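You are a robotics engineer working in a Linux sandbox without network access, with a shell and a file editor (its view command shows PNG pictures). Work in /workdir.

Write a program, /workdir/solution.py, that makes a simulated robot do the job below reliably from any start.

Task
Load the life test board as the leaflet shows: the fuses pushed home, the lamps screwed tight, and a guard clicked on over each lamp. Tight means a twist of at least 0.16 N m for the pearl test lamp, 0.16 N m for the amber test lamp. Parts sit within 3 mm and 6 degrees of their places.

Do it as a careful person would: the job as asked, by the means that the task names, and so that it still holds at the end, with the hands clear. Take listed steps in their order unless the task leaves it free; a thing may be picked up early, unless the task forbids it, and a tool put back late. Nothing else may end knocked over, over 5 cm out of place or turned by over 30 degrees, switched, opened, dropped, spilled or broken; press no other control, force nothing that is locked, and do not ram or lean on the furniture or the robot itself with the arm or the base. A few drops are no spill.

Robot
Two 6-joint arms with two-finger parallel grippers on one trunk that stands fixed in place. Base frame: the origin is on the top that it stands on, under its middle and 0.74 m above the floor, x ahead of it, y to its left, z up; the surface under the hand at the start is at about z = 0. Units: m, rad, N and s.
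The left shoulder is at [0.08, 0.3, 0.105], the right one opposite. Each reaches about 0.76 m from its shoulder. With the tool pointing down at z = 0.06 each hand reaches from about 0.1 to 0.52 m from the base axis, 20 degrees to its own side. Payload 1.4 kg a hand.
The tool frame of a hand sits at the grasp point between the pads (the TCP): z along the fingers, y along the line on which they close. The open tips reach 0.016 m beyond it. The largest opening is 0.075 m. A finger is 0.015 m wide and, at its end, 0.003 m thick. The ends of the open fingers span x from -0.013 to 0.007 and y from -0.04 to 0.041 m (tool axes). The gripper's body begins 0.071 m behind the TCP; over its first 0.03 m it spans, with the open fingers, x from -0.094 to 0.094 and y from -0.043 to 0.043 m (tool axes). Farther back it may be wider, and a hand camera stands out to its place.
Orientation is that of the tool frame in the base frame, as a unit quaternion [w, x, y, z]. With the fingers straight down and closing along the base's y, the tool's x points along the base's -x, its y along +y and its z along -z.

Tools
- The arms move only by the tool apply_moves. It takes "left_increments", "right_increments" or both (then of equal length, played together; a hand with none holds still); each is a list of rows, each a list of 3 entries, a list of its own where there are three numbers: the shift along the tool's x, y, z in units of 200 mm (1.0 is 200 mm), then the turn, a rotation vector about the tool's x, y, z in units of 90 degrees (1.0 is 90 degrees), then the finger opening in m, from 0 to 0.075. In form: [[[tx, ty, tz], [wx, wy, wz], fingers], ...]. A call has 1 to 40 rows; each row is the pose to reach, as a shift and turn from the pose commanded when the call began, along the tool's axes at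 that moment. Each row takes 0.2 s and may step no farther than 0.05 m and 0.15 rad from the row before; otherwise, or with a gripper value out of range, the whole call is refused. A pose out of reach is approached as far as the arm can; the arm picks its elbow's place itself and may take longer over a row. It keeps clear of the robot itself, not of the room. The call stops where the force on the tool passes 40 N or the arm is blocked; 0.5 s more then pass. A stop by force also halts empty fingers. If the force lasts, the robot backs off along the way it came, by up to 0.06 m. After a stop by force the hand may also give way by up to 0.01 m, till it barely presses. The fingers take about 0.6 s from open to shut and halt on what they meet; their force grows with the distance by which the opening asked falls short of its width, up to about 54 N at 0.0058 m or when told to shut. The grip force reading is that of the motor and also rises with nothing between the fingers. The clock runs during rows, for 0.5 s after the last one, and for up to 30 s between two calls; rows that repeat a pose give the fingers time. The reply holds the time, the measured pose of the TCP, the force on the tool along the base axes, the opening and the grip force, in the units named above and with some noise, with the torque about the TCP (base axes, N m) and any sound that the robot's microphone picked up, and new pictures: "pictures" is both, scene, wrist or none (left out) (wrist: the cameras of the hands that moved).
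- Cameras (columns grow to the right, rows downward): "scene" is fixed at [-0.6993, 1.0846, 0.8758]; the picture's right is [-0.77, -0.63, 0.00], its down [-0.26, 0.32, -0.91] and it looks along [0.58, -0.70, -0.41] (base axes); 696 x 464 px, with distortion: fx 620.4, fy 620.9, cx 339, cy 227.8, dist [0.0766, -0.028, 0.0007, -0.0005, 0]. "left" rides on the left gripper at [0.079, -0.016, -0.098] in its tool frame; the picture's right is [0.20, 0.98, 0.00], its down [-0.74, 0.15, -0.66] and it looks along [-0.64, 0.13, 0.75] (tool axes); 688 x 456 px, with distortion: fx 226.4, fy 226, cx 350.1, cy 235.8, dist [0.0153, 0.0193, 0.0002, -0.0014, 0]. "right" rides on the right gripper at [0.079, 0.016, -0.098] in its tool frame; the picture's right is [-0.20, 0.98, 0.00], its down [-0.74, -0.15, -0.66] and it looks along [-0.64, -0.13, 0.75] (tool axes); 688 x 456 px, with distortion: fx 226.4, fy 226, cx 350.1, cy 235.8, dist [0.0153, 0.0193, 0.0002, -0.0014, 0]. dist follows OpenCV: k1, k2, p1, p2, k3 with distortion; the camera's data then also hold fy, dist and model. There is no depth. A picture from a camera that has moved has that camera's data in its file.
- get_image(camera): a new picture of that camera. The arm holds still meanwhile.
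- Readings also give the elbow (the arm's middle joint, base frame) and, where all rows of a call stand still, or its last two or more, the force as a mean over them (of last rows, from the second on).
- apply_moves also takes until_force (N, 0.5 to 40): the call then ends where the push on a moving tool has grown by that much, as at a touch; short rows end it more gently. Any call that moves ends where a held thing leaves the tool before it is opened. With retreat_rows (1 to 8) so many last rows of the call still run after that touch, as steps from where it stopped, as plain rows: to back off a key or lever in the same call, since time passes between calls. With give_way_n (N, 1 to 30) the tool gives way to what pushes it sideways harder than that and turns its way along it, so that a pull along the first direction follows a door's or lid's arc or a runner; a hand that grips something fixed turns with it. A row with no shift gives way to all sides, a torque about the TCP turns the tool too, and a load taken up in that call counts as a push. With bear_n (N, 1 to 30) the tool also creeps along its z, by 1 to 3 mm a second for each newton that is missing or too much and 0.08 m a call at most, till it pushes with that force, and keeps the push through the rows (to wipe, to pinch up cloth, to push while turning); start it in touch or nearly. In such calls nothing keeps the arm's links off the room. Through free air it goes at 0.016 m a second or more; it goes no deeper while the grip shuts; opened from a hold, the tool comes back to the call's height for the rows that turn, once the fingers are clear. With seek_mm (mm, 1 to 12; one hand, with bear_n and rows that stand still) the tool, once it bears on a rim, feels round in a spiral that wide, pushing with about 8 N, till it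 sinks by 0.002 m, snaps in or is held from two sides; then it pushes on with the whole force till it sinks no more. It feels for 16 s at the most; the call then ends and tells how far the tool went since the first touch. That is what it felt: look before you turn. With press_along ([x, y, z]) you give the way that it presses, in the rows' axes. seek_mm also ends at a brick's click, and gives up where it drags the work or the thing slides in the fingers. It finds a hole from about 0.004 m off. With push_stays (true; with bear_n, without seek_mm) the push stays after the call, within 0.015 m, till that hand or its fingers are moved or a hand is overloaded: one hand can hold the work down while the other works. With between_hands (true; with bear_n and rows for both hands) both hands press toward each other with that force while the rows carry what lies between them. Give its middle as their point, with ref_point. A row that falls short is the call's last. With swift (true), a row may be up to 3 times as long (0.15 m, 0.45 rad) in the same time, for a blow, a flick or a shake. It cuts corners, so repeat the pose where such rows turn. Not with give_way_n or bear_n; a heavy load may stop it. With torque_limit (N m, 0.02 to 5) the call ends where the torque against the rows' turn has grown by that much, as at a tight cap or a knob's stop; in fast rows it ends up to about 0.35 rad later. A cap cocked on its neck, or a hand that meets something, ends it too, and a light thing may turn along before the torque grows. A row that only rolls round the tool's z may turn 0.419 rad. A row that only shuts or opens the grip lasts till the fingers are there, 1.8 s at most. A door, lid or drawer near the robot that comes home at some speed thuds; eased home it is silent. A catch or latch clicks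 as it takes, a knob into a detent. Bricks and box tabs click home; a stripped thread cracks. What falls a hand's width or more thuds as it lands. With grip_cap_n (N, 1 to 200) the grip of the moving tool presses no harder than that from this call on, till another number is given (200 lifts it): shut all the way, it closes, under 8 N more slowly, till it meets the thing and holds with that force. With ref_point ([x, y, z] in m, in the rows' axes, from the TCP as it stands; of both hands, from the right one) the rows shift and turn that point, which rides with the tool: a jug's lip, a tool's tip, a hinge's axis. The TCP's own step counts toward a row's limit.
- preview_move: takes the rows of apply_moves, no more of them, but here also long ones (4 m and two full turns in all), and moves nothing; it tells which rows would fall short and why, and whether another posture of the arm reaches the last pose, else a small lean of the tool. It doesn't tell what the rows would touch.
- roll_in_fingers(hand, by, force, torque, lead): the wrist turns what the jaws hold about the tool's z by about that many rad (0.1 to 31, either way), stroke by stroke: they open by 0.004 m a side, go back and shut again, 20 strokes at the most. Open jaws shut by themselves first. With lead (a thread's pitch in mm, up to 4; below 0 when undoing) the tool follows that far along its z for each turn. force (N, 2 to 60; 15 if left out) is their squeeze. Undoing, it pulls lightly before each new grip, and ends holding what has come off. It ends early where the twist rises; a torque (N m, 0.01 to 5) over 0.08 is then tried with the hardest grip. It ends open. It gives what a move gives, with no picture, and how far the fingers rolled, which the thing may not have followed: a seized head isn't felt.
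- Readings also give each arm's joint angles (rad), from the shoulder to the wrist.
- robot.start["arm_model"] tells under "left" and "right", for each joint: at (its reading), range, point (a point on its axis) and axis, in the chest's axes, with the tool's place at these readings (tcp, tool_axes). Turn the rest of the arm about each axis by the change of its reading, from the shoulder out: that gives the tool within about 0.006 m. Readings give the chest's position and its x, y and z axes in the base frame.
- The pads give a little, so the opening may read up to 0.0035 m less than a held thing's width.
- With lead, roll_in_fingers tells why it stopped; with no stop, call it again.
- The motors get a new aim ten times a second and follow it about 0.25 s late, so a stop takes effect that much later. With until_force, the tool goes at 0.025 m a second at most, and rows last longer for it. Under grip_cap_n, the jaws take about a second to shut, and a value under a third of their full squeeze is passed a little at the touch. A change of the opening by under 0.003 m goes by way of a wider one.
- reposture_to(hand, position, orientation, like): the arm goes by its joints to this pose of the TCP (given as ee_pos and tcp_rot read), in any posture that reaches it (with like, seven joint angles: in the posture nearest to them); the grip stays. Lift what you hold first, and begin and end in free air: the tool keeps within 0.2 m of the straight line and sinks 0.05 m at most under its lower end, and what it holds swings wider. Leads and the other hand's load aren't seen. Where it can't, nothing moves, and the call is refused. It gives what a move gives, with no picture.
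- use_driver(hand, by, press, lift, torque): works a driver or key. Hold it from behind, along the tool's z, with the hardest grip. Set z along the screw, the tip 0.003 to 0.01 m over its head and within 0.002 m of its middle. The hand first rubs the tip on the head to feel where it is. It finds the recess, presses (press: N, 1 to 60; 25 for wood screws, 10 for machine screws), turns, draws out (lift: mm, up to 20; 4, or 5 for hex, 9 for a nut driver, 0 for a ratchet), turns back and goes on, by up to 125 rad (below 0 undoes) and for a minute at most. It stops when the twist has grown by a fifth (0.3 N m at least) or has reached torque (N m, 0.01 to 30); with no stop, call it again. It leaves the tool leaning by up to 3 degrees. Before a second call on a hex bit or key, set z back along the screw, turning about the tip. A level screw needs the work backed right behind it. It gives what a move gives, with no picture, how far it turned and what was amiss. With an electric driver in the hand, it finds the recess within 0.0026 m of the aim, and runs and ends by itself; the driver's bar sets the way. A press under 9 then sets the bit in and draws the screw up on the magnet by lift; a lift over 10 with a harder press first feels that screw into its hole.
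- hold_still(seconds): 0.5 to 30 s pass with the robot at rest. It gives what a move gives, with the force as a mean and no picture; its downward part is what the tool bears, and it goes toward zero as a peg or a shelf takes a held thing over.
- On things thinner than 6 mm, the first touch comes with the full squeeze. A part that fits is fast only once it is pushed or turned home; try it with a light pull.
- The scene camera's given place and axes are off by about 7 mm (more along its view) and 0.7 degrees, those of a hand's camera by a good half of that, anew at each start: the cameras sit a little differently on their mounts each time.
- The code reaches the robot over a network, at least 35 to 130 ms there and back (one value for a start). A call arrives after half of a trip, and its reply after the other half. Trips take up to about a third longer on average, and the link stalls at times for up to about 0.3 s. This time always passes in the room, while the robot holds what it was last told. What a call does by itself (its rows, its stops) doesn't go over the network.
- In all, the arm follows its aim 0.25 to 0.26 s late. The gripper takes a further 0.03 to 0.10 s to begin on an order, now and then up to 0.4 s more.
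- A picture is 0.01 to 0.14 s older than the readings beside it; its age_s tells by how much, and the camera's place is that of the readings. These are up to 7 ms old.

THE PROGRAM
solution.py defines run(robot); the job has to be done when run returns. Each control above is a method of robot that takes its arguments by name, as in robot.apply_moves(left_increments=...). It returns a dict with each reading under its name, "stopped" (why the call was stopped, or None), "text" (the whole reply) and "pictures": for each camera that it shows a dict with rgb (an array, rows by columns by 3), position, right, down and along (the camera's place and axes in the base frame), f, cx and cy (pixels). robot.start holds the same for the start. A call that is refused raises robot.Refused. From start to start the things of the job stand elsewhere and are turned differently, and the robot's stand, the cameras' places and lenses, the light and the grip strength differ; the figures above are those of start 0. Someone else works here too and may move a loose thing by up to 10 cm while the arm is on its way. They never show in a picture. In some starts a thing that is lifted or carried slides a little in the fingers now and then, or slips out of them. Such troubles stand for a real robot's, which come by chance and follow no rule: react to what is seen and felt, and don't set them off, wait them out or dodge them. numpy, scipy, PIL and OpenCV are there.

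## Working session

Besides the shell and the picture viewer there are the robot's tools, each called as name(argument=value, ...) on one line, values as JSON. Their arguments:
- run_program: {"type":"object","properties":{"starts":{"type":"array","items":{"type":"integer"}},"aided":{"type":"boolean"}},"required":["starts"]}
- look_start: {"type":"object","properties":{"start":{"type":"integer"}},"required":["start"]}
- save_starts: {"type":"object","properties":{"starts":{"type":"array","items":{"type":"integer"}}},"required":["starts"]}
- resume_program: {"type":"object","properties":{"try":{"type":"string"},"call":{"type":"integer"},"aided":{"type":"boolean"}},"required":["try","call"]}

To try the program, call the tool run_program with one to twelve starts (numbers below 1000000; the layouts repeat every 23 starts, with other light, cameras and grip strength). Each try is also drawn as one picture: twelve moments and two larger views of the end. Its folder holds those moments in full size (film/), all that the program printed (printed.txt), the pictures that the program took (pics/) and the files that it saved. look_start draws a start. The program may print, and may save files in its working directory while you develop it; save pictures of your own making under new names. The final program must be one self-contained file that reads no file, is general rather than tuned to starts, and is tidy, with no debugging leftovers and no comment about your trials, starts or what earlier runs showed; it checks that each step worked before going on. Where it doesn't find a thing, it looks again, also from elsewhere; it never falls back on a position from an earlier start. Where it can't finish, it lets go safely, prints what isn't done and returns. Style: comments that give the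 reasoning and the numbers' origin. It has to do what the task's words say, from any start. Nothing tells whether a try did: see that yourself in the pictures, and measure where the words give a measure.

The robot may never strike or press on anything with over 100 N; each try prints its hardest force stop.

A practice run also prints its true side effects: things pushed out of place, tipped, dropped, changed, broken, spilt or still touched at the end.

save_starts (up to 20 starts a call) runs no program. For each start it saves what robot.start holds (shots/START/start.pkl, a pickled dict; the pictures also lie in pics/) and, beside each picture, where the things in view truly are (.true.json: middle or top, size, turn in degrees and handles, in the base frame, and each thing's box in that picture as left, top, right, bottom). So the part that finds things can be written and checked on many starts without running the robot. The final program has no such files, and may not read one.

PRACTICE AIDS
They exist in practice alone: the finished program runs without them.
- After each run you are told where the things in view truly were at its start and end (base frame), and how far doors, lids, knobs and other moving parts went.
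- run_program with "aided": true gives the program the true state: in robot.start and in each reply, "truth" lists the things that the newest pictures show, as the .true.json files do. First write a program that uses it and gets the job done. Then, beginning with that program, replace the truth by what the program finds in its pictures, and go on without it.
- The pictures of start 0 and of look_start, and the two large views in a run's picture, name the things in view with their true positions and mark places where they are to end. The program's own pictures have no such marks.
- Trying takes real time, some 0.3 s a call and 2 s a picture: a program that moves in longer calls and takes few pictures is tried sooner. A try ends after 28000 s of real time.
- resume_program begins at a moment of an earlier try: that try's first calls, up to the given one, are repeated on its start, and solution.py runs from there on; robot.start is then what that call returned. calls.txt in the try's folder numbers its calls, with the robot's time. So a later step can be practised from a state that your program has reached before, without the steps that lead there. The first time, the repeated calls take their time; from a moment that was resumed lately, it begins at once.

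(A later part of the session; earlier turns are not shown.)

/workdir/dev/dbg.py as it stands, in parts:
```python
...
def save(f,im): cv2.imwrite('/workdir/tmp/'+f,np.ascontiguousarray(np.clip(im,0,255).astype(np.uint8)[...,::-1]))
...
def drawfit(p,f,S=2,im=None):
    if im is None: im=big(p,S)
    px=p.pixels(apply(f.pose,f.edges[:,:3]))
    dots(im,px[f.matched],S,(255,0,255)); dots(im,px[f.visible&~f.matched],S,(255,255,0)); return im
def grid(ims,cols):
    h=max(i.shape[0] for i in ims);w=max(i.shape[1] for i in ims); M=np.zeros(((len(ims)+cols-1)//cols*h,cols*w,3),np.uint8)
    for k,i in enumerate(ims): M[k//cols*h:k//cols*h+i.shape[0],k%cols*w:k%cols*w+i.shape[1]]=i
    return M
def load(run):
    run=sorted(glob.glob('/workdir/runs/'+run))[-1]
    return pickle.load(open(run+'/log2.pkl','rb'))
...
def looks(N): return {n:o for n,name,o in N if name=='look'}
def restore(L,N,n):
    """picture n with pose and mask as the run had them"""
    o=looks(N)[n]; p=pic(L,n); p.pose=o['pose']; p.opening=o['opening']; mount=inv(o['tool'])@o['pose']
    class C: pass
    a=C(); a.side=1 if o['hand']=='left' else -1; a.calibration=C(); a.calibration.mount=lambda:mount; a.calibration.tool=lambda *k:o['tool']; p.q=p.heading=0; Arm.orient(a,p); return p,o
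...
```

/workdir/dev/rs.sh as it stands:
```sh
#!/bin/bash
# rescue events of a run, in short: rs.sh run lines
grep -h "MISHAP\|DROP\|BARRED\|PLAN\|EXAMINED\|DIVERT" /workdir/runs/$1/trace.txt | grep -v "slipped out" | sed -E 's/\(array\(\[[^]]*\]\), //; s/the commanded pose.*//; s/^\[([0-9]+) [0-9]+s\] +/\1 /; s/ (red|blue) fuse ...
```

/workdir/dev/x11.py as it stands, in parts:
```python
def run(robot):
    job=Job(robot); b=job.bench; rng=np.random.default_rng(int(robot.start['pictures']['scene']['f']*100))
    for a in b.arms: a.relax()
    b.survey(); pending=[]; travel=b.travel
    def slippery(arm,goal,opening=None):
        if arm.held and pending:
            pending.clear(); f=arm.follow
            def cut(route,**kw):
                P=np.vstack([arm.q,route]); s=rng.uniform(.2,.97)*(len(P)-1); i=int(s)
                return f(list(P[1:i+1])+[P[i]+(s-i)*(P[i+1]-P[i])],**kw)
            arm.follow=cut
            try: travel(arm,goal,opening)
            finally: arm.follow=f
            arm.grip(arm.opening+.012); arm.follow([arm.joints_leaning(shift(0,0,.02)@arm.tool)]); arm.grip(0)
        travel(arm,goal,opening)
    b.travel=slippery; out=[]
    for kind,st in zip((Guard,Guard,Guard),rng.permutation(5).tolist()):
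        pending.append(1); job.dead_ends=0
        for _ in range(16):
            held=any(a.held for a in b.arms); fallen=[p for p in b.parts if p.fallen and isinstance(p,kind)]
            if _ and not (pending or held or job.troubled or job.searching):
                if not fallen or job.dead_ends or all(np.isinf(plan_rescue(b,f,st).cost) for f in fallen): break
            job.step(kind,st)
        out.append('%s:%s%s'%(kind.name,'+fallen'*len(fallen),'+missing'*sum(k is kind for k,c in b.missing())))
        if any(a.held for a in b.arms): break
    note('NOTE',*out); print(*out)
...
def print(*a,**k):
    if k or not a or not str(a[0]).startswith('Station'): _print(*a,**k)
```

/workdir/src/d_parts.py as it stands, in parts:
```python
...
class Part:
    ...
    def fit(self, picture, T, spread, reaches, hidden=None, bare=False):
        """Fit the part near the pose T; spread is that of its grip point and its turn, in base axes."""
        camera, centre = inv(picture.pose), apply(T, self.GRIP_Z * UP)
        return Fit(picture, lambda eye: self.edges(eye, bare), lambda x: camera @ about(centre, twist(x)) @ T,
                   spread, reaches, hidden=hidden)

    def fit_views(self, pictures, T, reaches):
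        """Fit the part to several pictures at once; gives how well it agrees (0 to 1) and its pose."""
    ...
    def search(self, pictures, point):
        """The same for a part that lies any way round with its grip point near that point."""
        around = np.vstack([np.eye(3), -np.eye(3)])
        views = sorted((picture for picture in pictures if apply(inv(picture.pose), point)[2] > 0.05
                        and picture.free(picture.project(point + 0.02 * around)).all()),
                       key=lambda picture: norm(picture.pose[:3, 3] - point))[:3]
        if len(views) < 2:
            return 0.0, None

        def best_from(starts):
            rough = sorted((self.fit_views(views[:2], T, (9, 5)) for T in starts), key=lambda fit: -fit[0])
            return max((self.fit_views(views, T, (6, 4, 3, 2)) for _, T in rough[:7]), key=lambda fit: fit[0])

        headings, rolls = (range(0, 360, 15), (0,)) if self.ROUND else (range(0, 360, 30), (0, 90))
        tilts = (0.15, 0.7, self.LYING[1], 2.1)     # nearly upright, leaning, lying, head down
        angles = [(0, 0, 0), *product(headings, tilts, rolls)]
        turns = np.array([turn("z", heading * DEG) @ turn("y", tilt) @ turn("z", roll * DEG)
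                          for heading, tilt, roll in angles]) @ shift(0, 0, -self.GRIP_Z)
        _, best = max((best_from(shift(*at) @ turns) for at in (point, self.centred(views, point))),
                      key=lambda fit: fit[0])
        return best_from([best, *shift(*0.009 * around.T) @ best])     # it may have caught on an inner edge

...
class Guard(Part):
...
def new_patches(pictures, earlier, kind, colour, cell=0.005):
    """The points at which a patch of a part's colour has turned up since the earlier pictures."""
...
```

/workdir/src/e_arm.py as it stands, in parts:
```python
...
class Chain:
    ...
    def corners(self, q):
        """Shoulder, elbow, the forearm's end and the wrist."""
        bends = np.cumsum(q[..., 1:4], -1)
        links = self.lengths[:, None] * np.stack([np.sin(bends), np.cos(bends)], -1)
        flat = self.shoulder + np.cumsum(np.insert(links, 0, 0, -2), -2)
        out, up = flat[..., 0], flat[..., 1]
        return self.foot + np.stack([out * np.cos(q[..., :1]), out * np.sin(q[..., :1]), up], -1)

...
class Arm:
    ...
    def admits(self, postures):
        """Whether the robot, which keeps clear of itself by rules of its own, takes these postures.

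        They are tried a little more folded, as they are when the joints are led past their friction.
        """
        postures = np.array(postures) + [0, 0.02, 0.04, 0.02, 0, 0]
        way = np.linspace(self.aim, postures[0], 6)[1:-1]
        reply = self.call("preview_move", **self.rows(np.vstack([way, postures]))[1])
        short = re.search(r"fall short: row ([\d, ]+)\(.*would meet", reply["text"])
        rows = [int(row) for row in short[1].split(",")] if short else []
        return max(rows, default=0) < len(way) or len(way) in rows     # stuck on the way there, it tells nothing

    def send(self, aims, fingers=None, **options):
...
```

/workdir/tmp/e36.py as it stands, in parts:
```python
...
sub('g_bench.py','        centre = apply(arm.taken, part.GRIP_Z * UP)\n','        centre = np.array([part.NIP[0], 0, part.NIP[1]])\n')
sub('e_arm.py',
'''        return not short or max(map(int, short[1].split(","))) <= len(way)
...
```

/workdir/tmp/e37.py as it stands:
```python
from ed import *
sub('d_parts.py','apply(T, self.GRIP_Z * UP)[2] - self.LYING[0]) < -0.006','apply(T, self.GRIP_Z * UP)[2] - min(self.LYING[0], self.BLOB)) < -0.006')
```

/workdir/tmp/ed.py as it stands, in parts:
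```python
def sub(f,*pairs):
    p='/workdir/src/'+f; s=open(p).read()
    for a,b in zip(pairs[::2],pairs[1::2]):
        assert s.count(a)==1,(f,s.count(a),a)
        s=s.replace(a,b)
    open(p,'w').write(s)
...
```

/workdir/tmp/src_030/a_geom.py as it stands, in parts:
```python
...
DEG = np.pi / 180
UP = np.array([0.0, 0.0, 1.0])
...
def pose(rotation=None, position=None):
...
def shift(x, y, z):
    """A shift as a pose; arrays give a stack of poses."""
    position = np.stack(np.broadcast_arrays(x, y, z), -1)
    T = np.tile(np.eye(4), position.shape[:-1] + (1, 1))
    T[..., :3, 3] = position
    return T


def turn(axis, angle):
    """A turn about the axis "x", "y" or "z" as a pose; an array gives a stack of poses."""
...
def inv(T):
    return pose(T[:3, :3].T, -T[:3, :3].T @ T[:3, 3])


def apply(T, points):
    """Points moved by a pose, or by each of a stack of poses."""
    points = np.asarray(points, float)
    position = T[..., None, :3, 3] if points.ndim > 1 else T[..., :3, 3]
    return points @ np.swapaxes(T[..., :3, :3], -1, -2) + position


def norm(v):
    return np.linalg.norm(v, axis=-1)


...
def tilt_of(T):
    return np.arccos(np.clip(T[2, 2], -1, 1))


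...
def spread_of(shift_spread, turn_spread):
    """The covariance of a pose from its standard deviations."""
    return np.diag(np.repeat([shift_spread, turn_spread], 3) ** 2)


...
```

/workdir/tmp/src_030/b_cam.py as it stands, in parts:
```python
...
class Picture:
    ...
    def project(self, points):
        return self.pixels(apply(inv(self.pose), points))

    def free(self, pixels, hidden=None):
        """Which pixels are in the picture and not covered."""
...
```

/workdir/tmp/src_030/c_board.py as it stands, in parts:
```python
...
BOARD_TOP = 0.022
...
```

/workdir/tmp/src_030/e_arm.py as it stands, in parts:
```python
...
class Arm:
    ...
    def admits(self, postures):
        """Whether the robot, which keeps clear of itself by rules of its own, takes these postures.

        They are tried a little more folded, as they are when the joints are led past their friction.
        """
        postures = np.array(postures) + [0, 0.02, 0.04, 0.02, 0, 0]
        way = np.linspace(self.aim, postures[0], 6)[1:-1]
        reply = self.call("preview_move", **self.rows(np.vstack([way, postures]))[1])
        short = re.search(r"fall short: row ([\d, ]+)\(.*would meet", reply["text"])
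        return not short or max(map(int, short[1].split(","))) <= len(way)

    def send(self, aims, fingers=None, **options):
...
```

run_program(starts=[96,99,107,102,110,112], aided=true)

```text
start 96: the program ran to its end; ended at 961 s after 361 calls; force stops 0; side effects: none; picture: runs/034_start96/film.png
truly, at the start (base frame, m): red fuse middle [0.157, 0.078, 0.023], turned -87.0 degrees; blue fuse middle [0.162, -0.018, 0.023], turned -87.0 degrees; red fuse middle [0.159, 0.03, 0.023], turned -87.0 degrees; red fuse middle [0.165, -0.066, 0.023], turned -87.0 degrees; blue fuse middle [0.154, 0.126, 0.023], turned -87.0 degrees; pearl test lamp middle [0.434, -0.256, 0.049], turned -70.0 degrees; amber test lamp middle [0.338, -0.21, 0.049], turned -70.0 degrees; pearl test lamp middle [0.492, -0.195, 0.049], turned -70.0 degrees; pearl test lamp middle [0.363, -0.281, 0.049], turned -70.0 degrees; amber test lamp middle [0.408, -0.184, 0.049], turned -70.0 degrees; wire guard middle [0.108, 0.461, 0.057], turned -110.0 degrees; wire guard middle [0.171, 0.277, 0.057], turned -63.0 degrees; wire guard middle [0.234, 0.461, 0.057], turned -102.0 degrees; wire guard middle [0.293, 0.372, 0.057], turned -68.0 degrees; wire guard middle [0.386, 0.412, 0.057], turned -111.0 degrees; lamp holding block middle [0.421, -0.22, 0.012], turned -70.0 degrees
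truly, at the end (base frame, m): red fuse middle [0.157, 0.078, 0.023], turned -87.0 degrees; blue fuse middle [0.162, -0.018, 0.023], turned -87.0 degrees; red fuse middle [0.159, 0.03, 0.023], turned -87.0 degrees; red fuse middle [0.165, -0.066, 0.023], turned -87.0 degrees; blue fuse middle [0.154, 0.126, 0.023], turned -87.0 degrees; pearl test lamp middle [0.434, -0.256, 0.049], turned -70.0 degrees; amber test lamp middle [0.338, -0.21, 0.049], turned -70.0 degrees; pearl test lamp middle [0.492, -0.195, 0.049], turned -70.0 degrees; pearl test lamp middle [0.363, -0.281, 0.049], turned -70.0 degrees; amber test lamp middle [0.408, -0.184, 0.049], turned -70.0 degrees; wire guard middle [0.351, 0.373, 0.042], turned 107.0 degrees; wire guard middle [0.171, 0.277, 0.057], turned -63.0 degrees; wire guard middle [0.41, 0.23, 0.057], turned 161.0 degrees; wire guard middle [0.289, 0.374, 0.057], turned -61.0 degrees; wire guard middle [0.39, 0.414, 0.057], turned -119.0 degrees
guard:+missing guard:+missing guard:+missing

start 99: the program ran to its end; ended at 405 s after 206 calls; force stops 0; side effects: none; picture: runs/034_start99/film.png
truly, at the start (base frame, m): red fuse middle [0.154, 0.121, 0.023], turned -109.0 degrees; blue fuse middle [0.123, 0.03, 0.023], turned -109.0 degrees; red fuse middle [0.138, 0.076, 0.023], turned -109.0 degrees; red fuse middle [0.107, -0.015, 0.023], turned -109.0 degrees; blue fuse middle [0.17, 0.167, 0.023], turned -109.0 degrees; pearl test lamp middle [0.441, -0.265, 0.049], turned -71.0 degrees; amber test lamp middle [0.345, -0.219, 0.049], turned -71.0 degrees; pearl test lamp middle [0.499, -0.205, 0.049], turned -71.0 degrees; pearl test lamp middle [0.371, -0.29, 0.049], turned -71.0 degrees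; amber test lamp middle [0.416, -0.194, 0.049], turned -71.0 degrees; wire guard middle [0.138, 0.472, 0.057], turned -62.0 degrees; wire guard middle [0.189, 0.305, 0.057], turned -103.0 degrees; wire guard middle [0.244, 0.479, 0.057], turned -84.0 degrees; wire guard middle [0.272, 0.36, 0.057], turned -95.0 degrees; wire guard middle [0.361, 0.438, 0.057], turned -83.0 degrees; lamp holding block middle [0.429, -0.23, 0.012], turned -71.0 degrees
truly, at the end (base frame, m): red fuse middle [0.154, 0.121, 0.023], turned -109.0 degrees; blue fuse middle [0.123, 0.03, 0.023], turned -109.0 degrees; red fuse middle [0.138, 0.076, 0.023], turned -109.0 degrees; red fuse middle [0.107, -0.015, 0.023], turned -109.0 degrees; blue fuse middle [0.17, 0.167, 0.023], turned -109.0 degrees; pearl test lamp middle [0.441, -0.265, 0.049], turned -71.0 degrees; amber test lamp middle [0.345, -0.219, 0.049], turned -71.0 degrees; pearl test lamp middle [0.499, -0.205, 0.049], turned -71.0 degrees; pearl test lamp middle [0.371, -0.29, 0.049], turned -71.0 degrees; amber test lamp middle [0.416, -0.194, 0.049], turned -71.0 degrees; wire guard middle [0.221, 0.558, 0.057], turned -36.0 degrees; wire guard middle [0.189, 0.305, 0.057], turned -103.0 degrees; wire guard middle [0.265, 0.485, 0.057], turned -36.0 degrees; wire guard middle [0.269, 0.358, 0.057], turned -93.0 degrees; wire guard middle [0.361, 0.438, 0.057], turned -83.0 degrees; fuse holding strip middle [0.138, 0.076, 0.009], turned -109.0 degrees
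guard: guard: guard:

start 107: the program ran to its end; ended at 954 s after 419 calls; force stops 0; side effects: none; picture: runs/034_start107/film.png
truly, at the start (base frame, m): red fuse middle [0.162, 0.184, 0.023], turned -99.0 degrees; blue fuse middle [0.147, 0.089, 0.023], turned -99.0 degrees; red fuse middle [0.154, 0.136, 0.023], turned -99.0 degrees; red fuse middle [0.139, 0.042, 0.023], turned -99.0 degrees; blue fuse middle [0.17, 0.231, 0.023], turned -99.0 degrees; pearl test lamp middle [0.257, -0.172, 0.049], turned -101.0 degrees; amber test lamp middle [0.197, -0.084, 0.049], turned -101.0 degrees; pearl test lamp middle [0.338, -0.149, 0.049], turned -101.0 degrees; pearl test lamp middle [0.183, -0.159, 0.049], turned -101.0 degrees; amber test lamp middle [0.271, -0.098, 0.049], turned -101.0 degrees; wire guard middle [0.109, 0.471, 0.057], turned -82.0 degrees; wire guard middle [0.29, 0.504, 0.057], turned -81.0 degrees; wire guard middle [0.416, 0.522, 0.057], turned -106.0 degrees; leaflet middle [0.593, 0.324, 0.133], turned -91.0 degrees; lamp holding block middle [0.264, -0.135, 0.012], turned -101.0 degrees; fuse holding strip middle [0.154, 0.136, 0.009], turned -99.0 degrees
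truly, at the end (base frame, m): red fuse middle [0.162, 0.184, 0.023], turned -99.0 degrees; blue fuse middle [0.147, 0.089, 0.023], turned -99.0 degrees; red fuse middle [0.154, 0.136, 0.023], turned -99.0 degrees; red fuse middle [0.139, 0.042, 0.023], turned -99.0 degrees; blue fuse middle [0.17, 0.231, 0.023], turned -99.0 degrees; pearl test lamp middle [0.257, -0.172, 0.049], turned -101.0 degrees; amber test lamp middle [0.197, -0.084, 0.049], turned -101.0 degrees; pearl test lamp middle [0.338, -0.149, 0.049], turned -101.0 degrees; pearl test lamp middle [0.183, -0.159, 0.049], turned -101.0 degrees; amber test lamp middle [0.271, -0.098, 0.049], turned -101.0 degrees; wire guard middle [0.086, 0.517, 0.028], turned 157.0 degrees; wire guard middle [0.19, 0.484, 0.057], turned -81.0 degrees; wire guard middle [0.29, 0.504, 0.057], turned -81.0 degrees; wire guard middle [0.416, 0.522, 0.057], turned -106.0 degrees; fuse holding strip middle [0.154, 0.136, 0.009], turned -99.0 degrees
guard: guard: guard:+fallen

start 102: the program ran to its end; ended at 379 s after 189 calls; force stops 0; side effects: none; picture: runs/034_start102/film.png
truly, at the start (base frame, m): red fuse middle [0.175, -0.081, 0.023], turned -104.0 degrees; blue fuse middle [0.152, -0.174, 0.023], turned -104.0 degrees; red fuse middle [0.164, -0.127, 0.023], turned -104.0 degrees; red fuse middle [0.141, -0.221, 0.023], turned -104.0 degrees; blue fuse middle [0.187, -0.034, 0.023], turned -104.0 degrees; pearl test lamp middle [0.392, -0.552, 0.049], turned -91.0 degrees; amber test lamp middle [0.319, -0.475, 0.049], turned -91.0 degrees; pearl test lamp middle [0.468, -0.515, 0.049], turned -91.0 degrees; pearl test lamp middle [0.317, -0.551, 0.049], turned -91.0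 degrees; amber test lamp middle [0.394, -0.476, 0.049], turned -91.0 degrees; wire guard middle [0.172, 0.189, 0.057], turned -93.0 degrees; wire guard middle [0.113, 0.057, 0.057], turned -61.0 degrees; wire guard middle [0.208, 0.108, 0.057], turned -88.0 degrees; wire guard middle [0.306, 0.089, 0.057], turned -79.0 degrees; wire guard middle [0.447, 0.119, 0.057], turned -73.0 degrees; small parts crate middle [0.62, 0.28, 0.045], turned -91.0 degrees
truly, at the end (base frame, m): red fuse middle [0.175, -0.081, 0.023], turned -104.0 degrees; blue fuse middle [0.152, -0.174, 0.023], turned -104.0 degrees; red fuse middle [0.164, -0.127, 0.023], turned -104.0 degrees; red fuse middle [0.141, -0.221, 0.023], turned -104.0 degrees; blue fuse middle [0.187, -0.034, 0.023], turned -104.0 degrees; pearl test lamp middle [0.392, -0.552, 0.049], turned -91.0 degrees; amber test lamp middle [0.319, -0.475, 0.049], turned -91.0 degrees; pearl test lamp middle [0.468, -0.515, 0.049], turned -91.0 degrees; pearl test lamp middle [0.317, -0.551, 0.049], turned -91.0 degrees; amber test lamp middle [0.394, -0.476, 0.049], turned -91.0 degrees; wire guard middle [0.172, 0.189, 0.057], turned -93.0 degrees; wire guard middle [0.151, -0.469, 0.057], turned 131.0 degrees; wire guard middle [0.208, 0.108, 0.057], turned -88.0 degrees; wire guard middle [0.306, 0.089, 0.057], turned -79.0 degrees; wire guard middle [0.447, 0.119, 0.057], turned -73.0 degrees; lamp holding block middle [0.393, -0.514, 0.012], turned -91.0 degrees
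guard: guard: guard:

start 110: the program ran to its end; ended at 703 s after 279 calls; force stops 0; side effects: none; picture: runs/034_start110/film.png
truly, at the start (base frame, m): red fuse middle [0.15, -0.07, 0.023], turned -95.0 degrees; blue fuse middle [0.142, -0.166, 0.023], turned -95.0 degrees; red fuse middle [0.146, -0.118, 0.023], turned -95.0 degrees; red fuse middle [0.138, -0.214, 0.023], turned -95.0 degrees; pearl test lamp middle [0.387, -0.494, 0.049], turned -52.0 degrees; amber test lamp middle [0.282, -0.48, 0.049], turned -52.0 degrees; pearl test lamp middle [0.424, -0.419, 0.049], turned -52.0 degrees; pearl test lamp middle [0.328, -0.54, 0.049], turned -52.0 degrees; amber test lamp middle [0.341, -0.434, 0.049], turned -52.0 degrees; wire guard middle [0.09, 0.141, 0.057], turned -103.0 degrees; wire guard middle [0.173, 0.109, 0.057], turned -94.0 degrees; wire guard middle [0.263, 0.283, 0.057], turned -84.0 degrees; wire guard middle [0.254, 0.192, 0.057], turned -90.0 degrees; wire guard middle [0.362, 0.203, 0.057], turned -91.0 degrees; lamp holding block middle [0.364, -0.464, 0.012], turned -52.0 degrees; small parts crate middle [0.62, 0.38, 0.045], turned -91.0 degrees
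truly, at the end (base frame, m): red fuse middle [0.15, -0.07, 0.023], turned -95.0 degrees; blue fuse middle [0.142, -0.166, 0.023], turned -95.0 degrees; red fuse middle [0.146, -0.118, 0.023], turned -95.0 degrees; red fuse middle [0.138, -0.214, 0.023], turned -95.0 degrees; blue fuse middle [0.155, -0.022, 0.023], turned -95.0 degrees; pearl test lamp middle [0.387, -0.494, 0.049], turned -52.0 degrees; amber test lamp middle [0.282, -0.48, 0.049], turned -52.0 degrees; pearl test lamp middle [0.424, -0.419, 0.049], turned -52.0 degrees; pearl test lamp middle [0.328, -0.54, 0.049], turned -52.0 degrees; amber test lamp middle [0.341, -0.434, 0.049], turned -52.0 degrees; wire guard middle [0.09, 0.141, 0.057], turned -103.0 degrees; wire guard middle [0.108, -0.464, 0.057], turned -121.0 degrees; wire guard middle [0.263, 0.283, 0.057], turned -84.0 degrees; wire guard middle [0.179, 0.346, 0.057], turned 76.0 degrees; wire guard middle [0.361, 0.21, 0.057], turned -105.0 degrees; lamp holding block middle [0.364, -0.464, 0.012], turned -52.0 degrees
guard:+missing guard:+fallen guard:

start 112: the program ran to its end; ended at 521 s after 227 calls; force stops 0; side effects: none; picture: runs/034_start112/film.png
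truly, at the start (base frame, m): red fuse middle [0.164, 0.221, 0.023], turned -87.0 degrees; blue fuse middle [0.169, 0.125, 0.023], turned -87.0 degrees; red fuse middle [0.167, 0.173, 0.023], turned -87.0 degrees; red fuse middle [0.172, 0.077, 0.023], turned -87.0 degrees; blue fuse middle [0.162, 0.268, 0.023], turned -87.0 degrees; pearl test lamp middle [0.299, -0.268, 0.049], turned -104.0 degrees; amber test lamp middle [0.245, -0.176, 0.049], turned -104.0 degrees; pearl test lamp middle [0.381, -0.25, 0.049], turned -104.0 degrees; pearl test lamp middle [0.226, -0.25, 0.049], turned -104.0 degrees; amber test lamp middle [0.317, -0.195, 0.049], turned -104.0 degrees; wire guard middle [0.217, 0.406, 0.057], turned -94.0 degrees; wire guard middle [0.305, 0.481, 0.057], turned -92.0 degrees; wire guard middle [0.42, 0.291, 0.057], turned -86.0 degrees; wire guard middle [0.348, 0.393, 0.057], turned -85.0 degrees; lamp holding block middle [0.308, -0.232, 0.012], turned -104.0 degrees; leaflet middle [0.595, 0.196, 0.133], turned -97.0 degrees
truly, at the end (base frame, m): red fuse middle [0.164, 0.221, 0.023], turned -87.0 degrees; blue fuse middle [0.17, 0.125, 0.023], turned -87.0 degrees; red fuse middle [0.167, 0.173, 0.023], turned -87.0 degrees; red fuse middle [0.173, 0.077, 0.023], turned -86.0 degrees; blue fuse middle [0.162, 0.268, 0.023], turned -87.0 degrees; pearl test lamp middle [0.299, -0.268, 0.049], turned -104.0 degrees; amber test lamp middle [0.245, -0.176, 0.049], turned -104.0 degrees; pearl test lamp middle [0.381, -0.25, 0.049], turned -104.0 degrees; pearl test lamp middle [0.226, -0.25, 0.049], turned -104.0 degrees; amber test lamp middle [0.317, -0.195, 0.049], turned -104.0 degrees; wire guard middle [0.187, 0.51, 0.057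], turned -120.0 degrees; wire guard middle [0.183, -0.061, 0.057], turned 92.0 degrees; wire guard middle [0.305, 0.481, 0.057], turned -92.0 degrees; wire guard middle [0.421, 0.289, 0.057], turned -85.0 degrees; wire guard middle [0.342, 0.401, 0.057], turned -91.0 degrees; lamp holding block middle [0.308, -0.232, 0.012], turned -104.0 degrees
guard: guard: guard:
```

```bash
cd /workdir && cat > dev/rs2.sh <<'EOF'
#!/bin/bash
for d in /workdir/runs/$1_*; do s=$(basename $d); echo "== $s"; /workdir/dev/rs.sh $s ${2:-24} | sed -E 's/ (pearl|amber) lamp/ L/g; s/ guard//g; s/ hand does not get to its place/ stuck/g; s/lies too awkwardly in the hand/awk/g; s/DROP \[[^]]*\]/DROP/g; s/(to [0-9]) \[[^]]*\]/\1/g; s/PLAN . //g'; done
EOF
chmod +x dev/rs2.sh; dev/rs2.sh 034
```

```text
== 034_start102
26 right [104 57.6] yaw 75 tilt 18 to 1 cost 14 |45 DROP|72 EX 0.79 [0.111, 0.036, 0.057] tilt 0/0.3|72 right [102 36.] yaw 75 tilt 18 to 4 cost 6 |93 DROP|115 right [147 25.5] yaw 75 tilt 18 to 3 cost 14 |133 DROP|161 EX 0 [0.463, -0.048, 0.028] tilt 94/94.3|161 right [498 -93.7] yaw -180 tilt -54 to None [ 120 -470.] cost 11 
== 034_start107
26 left [ 95 463.5] yaw 60 tilt 18 to 3 cost 9 |46 DROP|74 EX 0 [0.123, 0.393, 0.028] tilt 94/93.8|74 left [132 330.6] yaw 0 tilt 52 to None [ 90 580.] cost 6 |75 BARRED|75 left [132 330.6] yaw -15 tilt 58 to None [ 90 580.] cost 6 |76 BARRED|76 left [132 330.6] yaw -30 tilt 52 to None [ 90 580.] cost 7 |77 BARRED|77 left [132 330.6] yaw 0 tilt 44 to None [ 90 580.] cost 8 |78 BARRED|78 left [132 330.6] yaw 0 tilt 70 to None [ 90 580.] cost 9 |79 BARRED|79 left [132 330.6] yaw 15 tilt 70 to None [ 90 580.] cost 9 |93 BARRED|108 left [ 91 583.3] yaw 75 tilt 18 to 1 cost 1 |127 DROP|154 EX 0.17 [0.29, 0.504, 0.057] tilt 0/96.2|162 EX 0.16 [0.416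, 0.522, 0.057] tilt 0/39.9|169 EX 0.14 [0.19, 0.484, 0.057] tilt 0/96.4|199 EX 0.58 [0.166, 0.782, 0.028] tilt 94/94.8|199 left [109 824.8] yaw 165 tilt -54 to None [ 90 580.] cost 9 |229 left [ 88 579.2] yaw 75 tilt 24 to 4 cost 2 |248 DROP
== 034_start110
26 right [168 105.3] yaw 75 tilt 18 to 3 cost 14 |46 DROP|75 EX 0.13 [0.362, 0.203, 0.057] tilt 0/35.3|103 EX 0.18 [0.362, 0.203, 0.057] tilt 0/40.3|109 EX 0.16 [0.193, 0.235, 0.042] tilt 76/112.5|115 EX 0.23 [0.193, 0.235, 0.042] tilt 76/108.9|115 left [252 184.5] yaw -30 tilt 30 to 1 cost 12 |136 DROP|164 EX 0.69 [0.281, 0.152, 0.057] tilt 0/0.0|170 EX 0.61 [0.192, 0.214, 0.028] tilt 94/94.2|170 right [277 143.1] yaw 60 tilt 30 to 4 cost 3 |194 DROP|223 EX 0.72 [0.348, 0.164, 0.064] tilt 30/30.5|223 left [332 127.4] yaw -165 tilt -30 to None [180 340.] cost 3 |247 right [147 244.8] yaw -165 tilt -54 to None [ 90 -470.] cost 9 
== 034_start112
26 left [244 408.9] yaw 30 tilt 24 to 3 cost 12 |46 DROP|74 EX 0.58 [0.359, 0.342, 0.028] tilt 94/93.9|74 left [327 343.1] yaw -15 tilt 90 to None [150 87.7] lying cost 30 |98 right [150 87.7] yaw -165 tilt -46 to None [ 90 -140.] cost 5 |130 left [ 87 -137.7] yaw -90 tilt 24 to 1 cost 6 |153 DROP|180 EX 0.71 [0.183, -0.06, 0.057] tilt 0/0.4|180 right [185 -55.1] yaw 60 tilt 24 to 4 cost 3 |199 DROP|227 EX 0 [0.183, -0.061, 0.057] tilt 0/0.3
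== 034_start96
26 left [126 467.5] yaw 60 tilt 18 to 0 cost 12 |47 DROP|75 EX 0 [0.351, 0.373, 0.042] tilt 75/86.4|81 EX 0.15 [0.234, 0.461, 0.057] tilt 0/41.4|109 EX 0.19 [0.289, 0.374, 0.057] tilt 0/119.8|109 left [255 449.9] yaw 45 tilt 18 to 2 cost 8 |128 DROP|156 EX 0.67 [0.254, 0.524, 0.028] tilt 94/93.8|162 EX 0.22 [0.351, 0.373, 0.042] tilt 75/86.5|168 EX 0.16 [0.254, 0.524, 0.028] tilt 94/40.1|196 EX 0.23 [0.39, 0.414, 0.057] tilt 0/43.7|202 EX 0.23 [0.351, 0.373, 0.042] tilt 75/98.2|202 left [228 482.5] yaw 15 tilt 75 to None [166 473.8] lying cost 17 |225 left [171 477.4] yaw -15 tilt 54 to None [330 490.] cost 6 |254 left [332 488.5] yaw 30 tilt 24 to 3 cost 1 |272 DROP|300 EX 0.72 [0.41, 0.23, 0.057] tilt 0/0.4|306 EX 0.17 [0.289, 0.374, 0.057] tilt 0/92.8|312 EX 0.18 [0.39, 0.414, 0.057] tilt 0/88.3|320 EX 0.12 [0.41, 0.23, 0.057] tilt 0/93.5|349 EX 0.17 [0.39, 0.414, 0.057] tilt 0/91.8|355 EX 0.12 [0.351, 0.373, 0.042] tilt 75/115.8|361 EX 0.11 [0.39, 0.414, 0.057] tilt 0/89.6
== 034_start99
26 left [135 472 ] yaw 75 tilt 24 to 3 cost 11 |47 DROP|75 EX 0.59 [0.137, 0.433, 0.028] tilt 94/93.9|75 left [150 378.3] yaw 0 tilt 46 to None [180 580.] cost 5 |93 ! left stuck|100 EX 0.59 [0.137, 0.433, 0.028] tilt 94/93.8|100 left [151 378 ] yaw 0 tilt 54 to None [180 580.] cost 6 |124 left [182 578.6] yaw 60 tilt 18 to 1 cost 4 |143 DROP|164 left [268 358.3] yaw 15 tilt 36 to 4 cost 12 |185 DROP
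```

```bash
cd /workdir && dev/rs2.sh 034 60 | grep -A1 start107 | tail -1 | sed 's/.*248 DROP//' ; cd tmp; cat > t_g4.py <<'EOF'
exec(open('/workdir/dev/dbg.py').read())
ims=[]; g=Guard('black',None); around = np.vstack([np.eye(3), -np.eye(3)])
for run,n1,c,tl in (('034_start96',75,[0.351,0.373,0.042],75),('034_start110',75,[0.193,0.235,0.042],76)):
    L,N=load(run); lk=looks(N); ns=[n for n in lk if n<=n1]; far=[n for n in ns if lk[n].get('tag')]
    ps=[restore(L,N,n)[0] for n in far[-10:]]; o=lk[ns[-1]]; first=[restore(L,N,n)[0] for n in far[:10]]
    B=o['board']; W=shift(.3,round(B[1,3]*20)/20,0)@inv(B); c=apply(inv(W),np.array(c))
    views = sorted((p for p in ps if apply(inv(p.pose), c)[2] > 0.05 and p.free(p.project(c + 0.05 * around)).all()), key=lambda p: norm(p.pose[:3, 3] - c))[:3]
    a,T=max((g.fit_views(views,shift(*c)@turn('z',h*DEG)@turn('y',tl*DEG)@shift(0,0,-.057),(4,3,2)) for h in range(0,360,8)),key=lambda x:x[0]); k=apply(T,.108*UP); print(a,tilt_of(T)/DEG,k,T[:3,3])
    pts=new_patches(ps,first,Guard,'black'); print([(i,(p*1e3).round().tolist()) for i,p in enumerate(pts) if norm(p-c)<.1])
    a1,T1=g.search(ps,k); print('from true knob',a1,tilt_of(T1)/DEG)
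    for p in views:
        x=g.fit(p,T,spread_of(.001,.01),[2],bare=True); u,v=(p.project(c[None])[0]*1.5).astype(int); ims.append(drawfit(p,x,1.5)[max(v-110,0):v+110,max(u-110,0):u+110])
save('m.png',grid(ims,6))
EOF
OMP_NUM_THREADS=1 python3 t_g4.py
```

```text
|275 EX 0.14 [0.416, 0.522, 0.057] tilt 0/94.9|305 EX 0.68 [0.086, 0.517, 0.028] tilt 94/94.2|305 left [ 89 561.4] yaw -165 tilt -54 to None [330 670.] cost 10 |328 ! left stuck|335 EX 0.69 [0.086, 0.517, 0.028] tilt 94/94.3|335 left [ 89 561.3] yaw -165 tilt -46 to None [330 670.] cost 11 |352 ! left stuck|359 EX 0.67 [0.086, 0.517, 0.028] tilt 94/94.3|359 left [ 89 561.8] yaw -165 tilt -54 to None [330 670.] cost 12 |381 ! left stuck|389 EX 0.68 [0.086, 0.517, 0.028] tilt 94/94.3|389 left [ 89 561.5] yaw -165 tilt -54 to None [330 670.] cost 13 |411 ! left stuck|419 EX 0.68 [0.086, 0.517, 0.028] tilt 94/94.2
0.7325581395348837 75.04288778049296 [0.3422 0.397  0.056 ] [0.3911 0.3048 0.0281]
[(1, [365.0, 300.0, 35.0]), (6, [340.0, 395.0, 55.0]), (14, [405.0, 385.0, 105.0])]
from true knob 0.34405484446046913 89.09965792563263
0.6875167067628976 75.14396983829964 [0.2288 0.1961 0.055 ] [0.1516 0.2664 0.0273]
[(0, [225.0, 200.0, 55.0]), (1, [140.0, 250.0, 35.0]), (3, [170.0, 285.0, 25.0])]
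from true knob 0.20837089117240554 112.98370014949197
```

View /workdir/tmp/m.png

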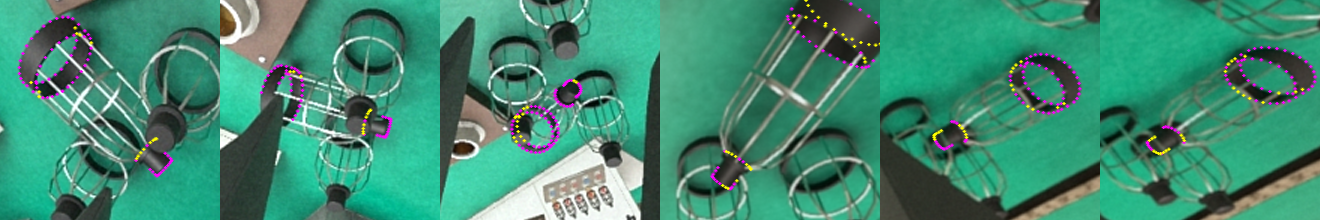

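```bash
cd /workdir/tmp && cat > e38.py <<'EOF'
from ed import *
sub('d_parts.py','''        tilts = (0.15, 0.7, self.LYING[1], 2.1)     # nearly upright, leaning, lying, head down
''','''        # Nearly upright, leaning, lying, head down, and propped up with its foot on the mat or the board.
        propped = np.arccos(np.clip((point[2] - self.LYING[0] - np.array([0, BOARD_TOP])) / self.GRIP_Z, -1, 1))
        tilts = (0.15, 0.7, self.LYING[1], 2.1, *propped)
''')
EOF
python3 e38.py; OMP_NUM_THREADS=1 python3 t_g4.py | grep true; cd ..; awk -F'[][ ]' '($2>=305 && $2<=328)' runs/034_start107/trace.txt | grep -v "board\|in reach" | cut -c1-200 | head -20;  awk -F'[][ ]' '($2>=80 && $2<=93)' runs/034_start99/trace.txt | grep -v "board\|in reach" | cut -c1-200 | tail -6
```

```text
from true knob 0.7170542635658914 75.01687755315373
from true knob 0.5077519379844961 74.88465864196732
[305 753s]    EXAMINED guard 0.68 (array([ 89.8, 561.4,  32.4]), 'TRUE [0.086, 0.517, 0.028] err [0.3 0.2 0.2] tilt 94/94.2 yaw 247/-111.2')
[305 753s] PLAN 5 left guard [ 89.8 561.4] yaw -165 tilt -54 to None [330. 670.]  cost 10.5 
[306 753s]    <preview_move> {'left hand would fall short': "row 4, 5, 6, 7, 8 (row 4: the arm would meet the robot's body; short by 0.004 m and 0.07 rad; no clear posture reaches the last pose from h
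[307 766s]    <apply_moves> {'left hand out of reach, approached as far as the arm can': "row 20 (row 20: the arm would meet the robot's body; short by 0.012 m and 0.0 rad)"}
[309 767s]    locate guard 76 0.88 [-0.   1.9  0.3] [ 0.5 -0.2 -0.1] TRUE [0.086, 0.517, 0.028] err [0.4 2.1 1. ] tilt 94/94.8 yaw 247/-111.2
[310 768s]    <apply_moves> {'left hand out of reach, approached as far as the arm can': "row 2 (row 2: the arm would meet the robot's body; short by 0.011 m and 0.017 rad)"}
[311 769s]       settle [-12.   -7.5  25.7] [-0.3  0.6  0. ] [ 2.8  0.3 -0.3  1.5  1.2  2.9]
[312 770s]       settle [-0.3 -2.7  6.8] [-4.6 -1.1 -3.5] [ -8.2  11.6  -3.8 -10.6   0.1 -10.9]
[313 772s]       settle [-0.1 -1.6  6.7] [-4.6 -1.3 -3.3] [ -8.5   3.5  -1.3 -18.2  -0.5 -10. ]
[314 773s]       settle [-0.  -0.9  7. ] [-4.6 -1.4 -3.1] [ -5.3   1.1  -0.1 -15.6  -1.3 -13.4]
[315 774s]       settle [-0.3 -0.6  7.1] [-4.5 -1.3 -3. ] [ -3.6   3.1  -1.  -15.4   0.6  -7.6]
[316 776s]       settle [-0.2 -0.6  5.3] [-4.9 -1.5 -3. ] [ -7.6   9.5  -2.4 -12.3   0.   -4.3]
[317 777s]       settle [-0.3 -0.2  7.4] [-4.2 -1.3 -3.1] [-6.9 -8.9 -0.5 -8.2 -3.4 -5.7]
[318 779s]       settle [-1.  -0.1  7.2] [-4.  -1.  -3.4] [-4.2 -5.4 -0.2 -3.4  0.6  6.6]
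[319 780s]    <apply_moves> {'left hand out of reach, approached as far as the arm can': "row 4 (row 4: the arm would meet the robot's body; short by 0.007 m and 0.0 rad)"}
[321 781s]    locate guard 70 0.81 [-0.1 -0.1 -0. ] [ 0.2 -0.1  0.1] TRUE [0.086, 0.517, 0.028] err [0.1 2.  1.1] tilt 94/94.9 yaw 247/-111.1
[321 781s]       settle [-5.6 -7.5  9.4] [-0.4 -0.6  0.2] [ 0.1 -1.4  1.3  4.8  2.5  3.7]
[322 782s]    <apply_moves> {'left hand out of reach, approached as far as the arm can': "row 1 (row 1: the arm would meet the robot's body; short by 0.007 m and 0.017 rad)"}
[323 783s]       settle [-2.8 -7.8  4.3] [-1.7 -0.7 -0.6] [-1.2 -1.4  1.5 -1.8  1.1 -1.9]
[324 784s]    <apply_moves> {'left hand out of reach, approached as far as the arm can': "row 1 (row 1: the arm would meet the robot's body; short by 0.009 m and 0.017 rad)"}
[88 200s]       settle [-3.3  0.8  5.1] [-1.9  1.3 -1. ] [-32.6  35.3   5.7 -43.9  11.    1.5]
[89 201s]       settle [-3.1  0.8  5. ] [-1.8  1.5 -1.6] [-35.6  29.4   5.9 -45.2  10.9   4.7]
[90 203s]       settle [-2.4  1.   4.9] [-1.6  2.1 -2.3] [-33.7  31.4   8.2 -48.5  10.1  11.6]
[91 204s]       settle [-2.6  1.1  4.9] [-1.6  2.2 -2.3] [-23.6  39.    5.1 -47.6   7.6   7.7]
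[92 206s]       settle [-2.5  1.7  6.2] [-2.2  2.3 -2.2] [-15.5  46.    3.  -51.4  20.6   7. ]
[93 206s] MISHAP the left hand does not get to its place
```

```bash
cd /workdir/tmp && cat > e39.py <<'EOF'
from ed import *
sub('e_arm.py',
'''        rows = [int(row) for row in short[1].split(",")] if short else []
        return max(rows, default=0) < len(way) or len(way) in rows     # stuck on the way there, it tells nothing
''','''        return not short or max(map(int, short[1].split(","))) <= len(way)
''',
'''        way = np.linspace(self.aim, postures[0], 6)[1:-1]
''','''        corners = [self.aim, *(np.r_[q[0], 0.3, 1.3, 1.3, 0, q[5]] for q in (self.aim, postures[0])), postures[0]]
        way = np.vstack([np.linspace(a, b, 4)[1:] for a, b in zip(corners, corners[1:])])[:-1]
''',
'''as they are when the joints are led past their friction.
''','''as they are when the joints are led past their friction.
        The way there is taken half stretched, so that the arm does not get stuck before.
''')
EOF
python3 e39.py; cd ..; python3 - <<'EOF'
s=open('/workdir/dev/x11.py').read().replace('(Guard,Guard,Guard)','(Lamp,Guard,Guard)').replace("['f']*100","['f']*1000")
open('/workdir/dev/x12.py','w').write(s)
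EOF
dev/mk.sh x12.py
```

```text
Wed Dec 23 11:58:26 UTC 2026
```

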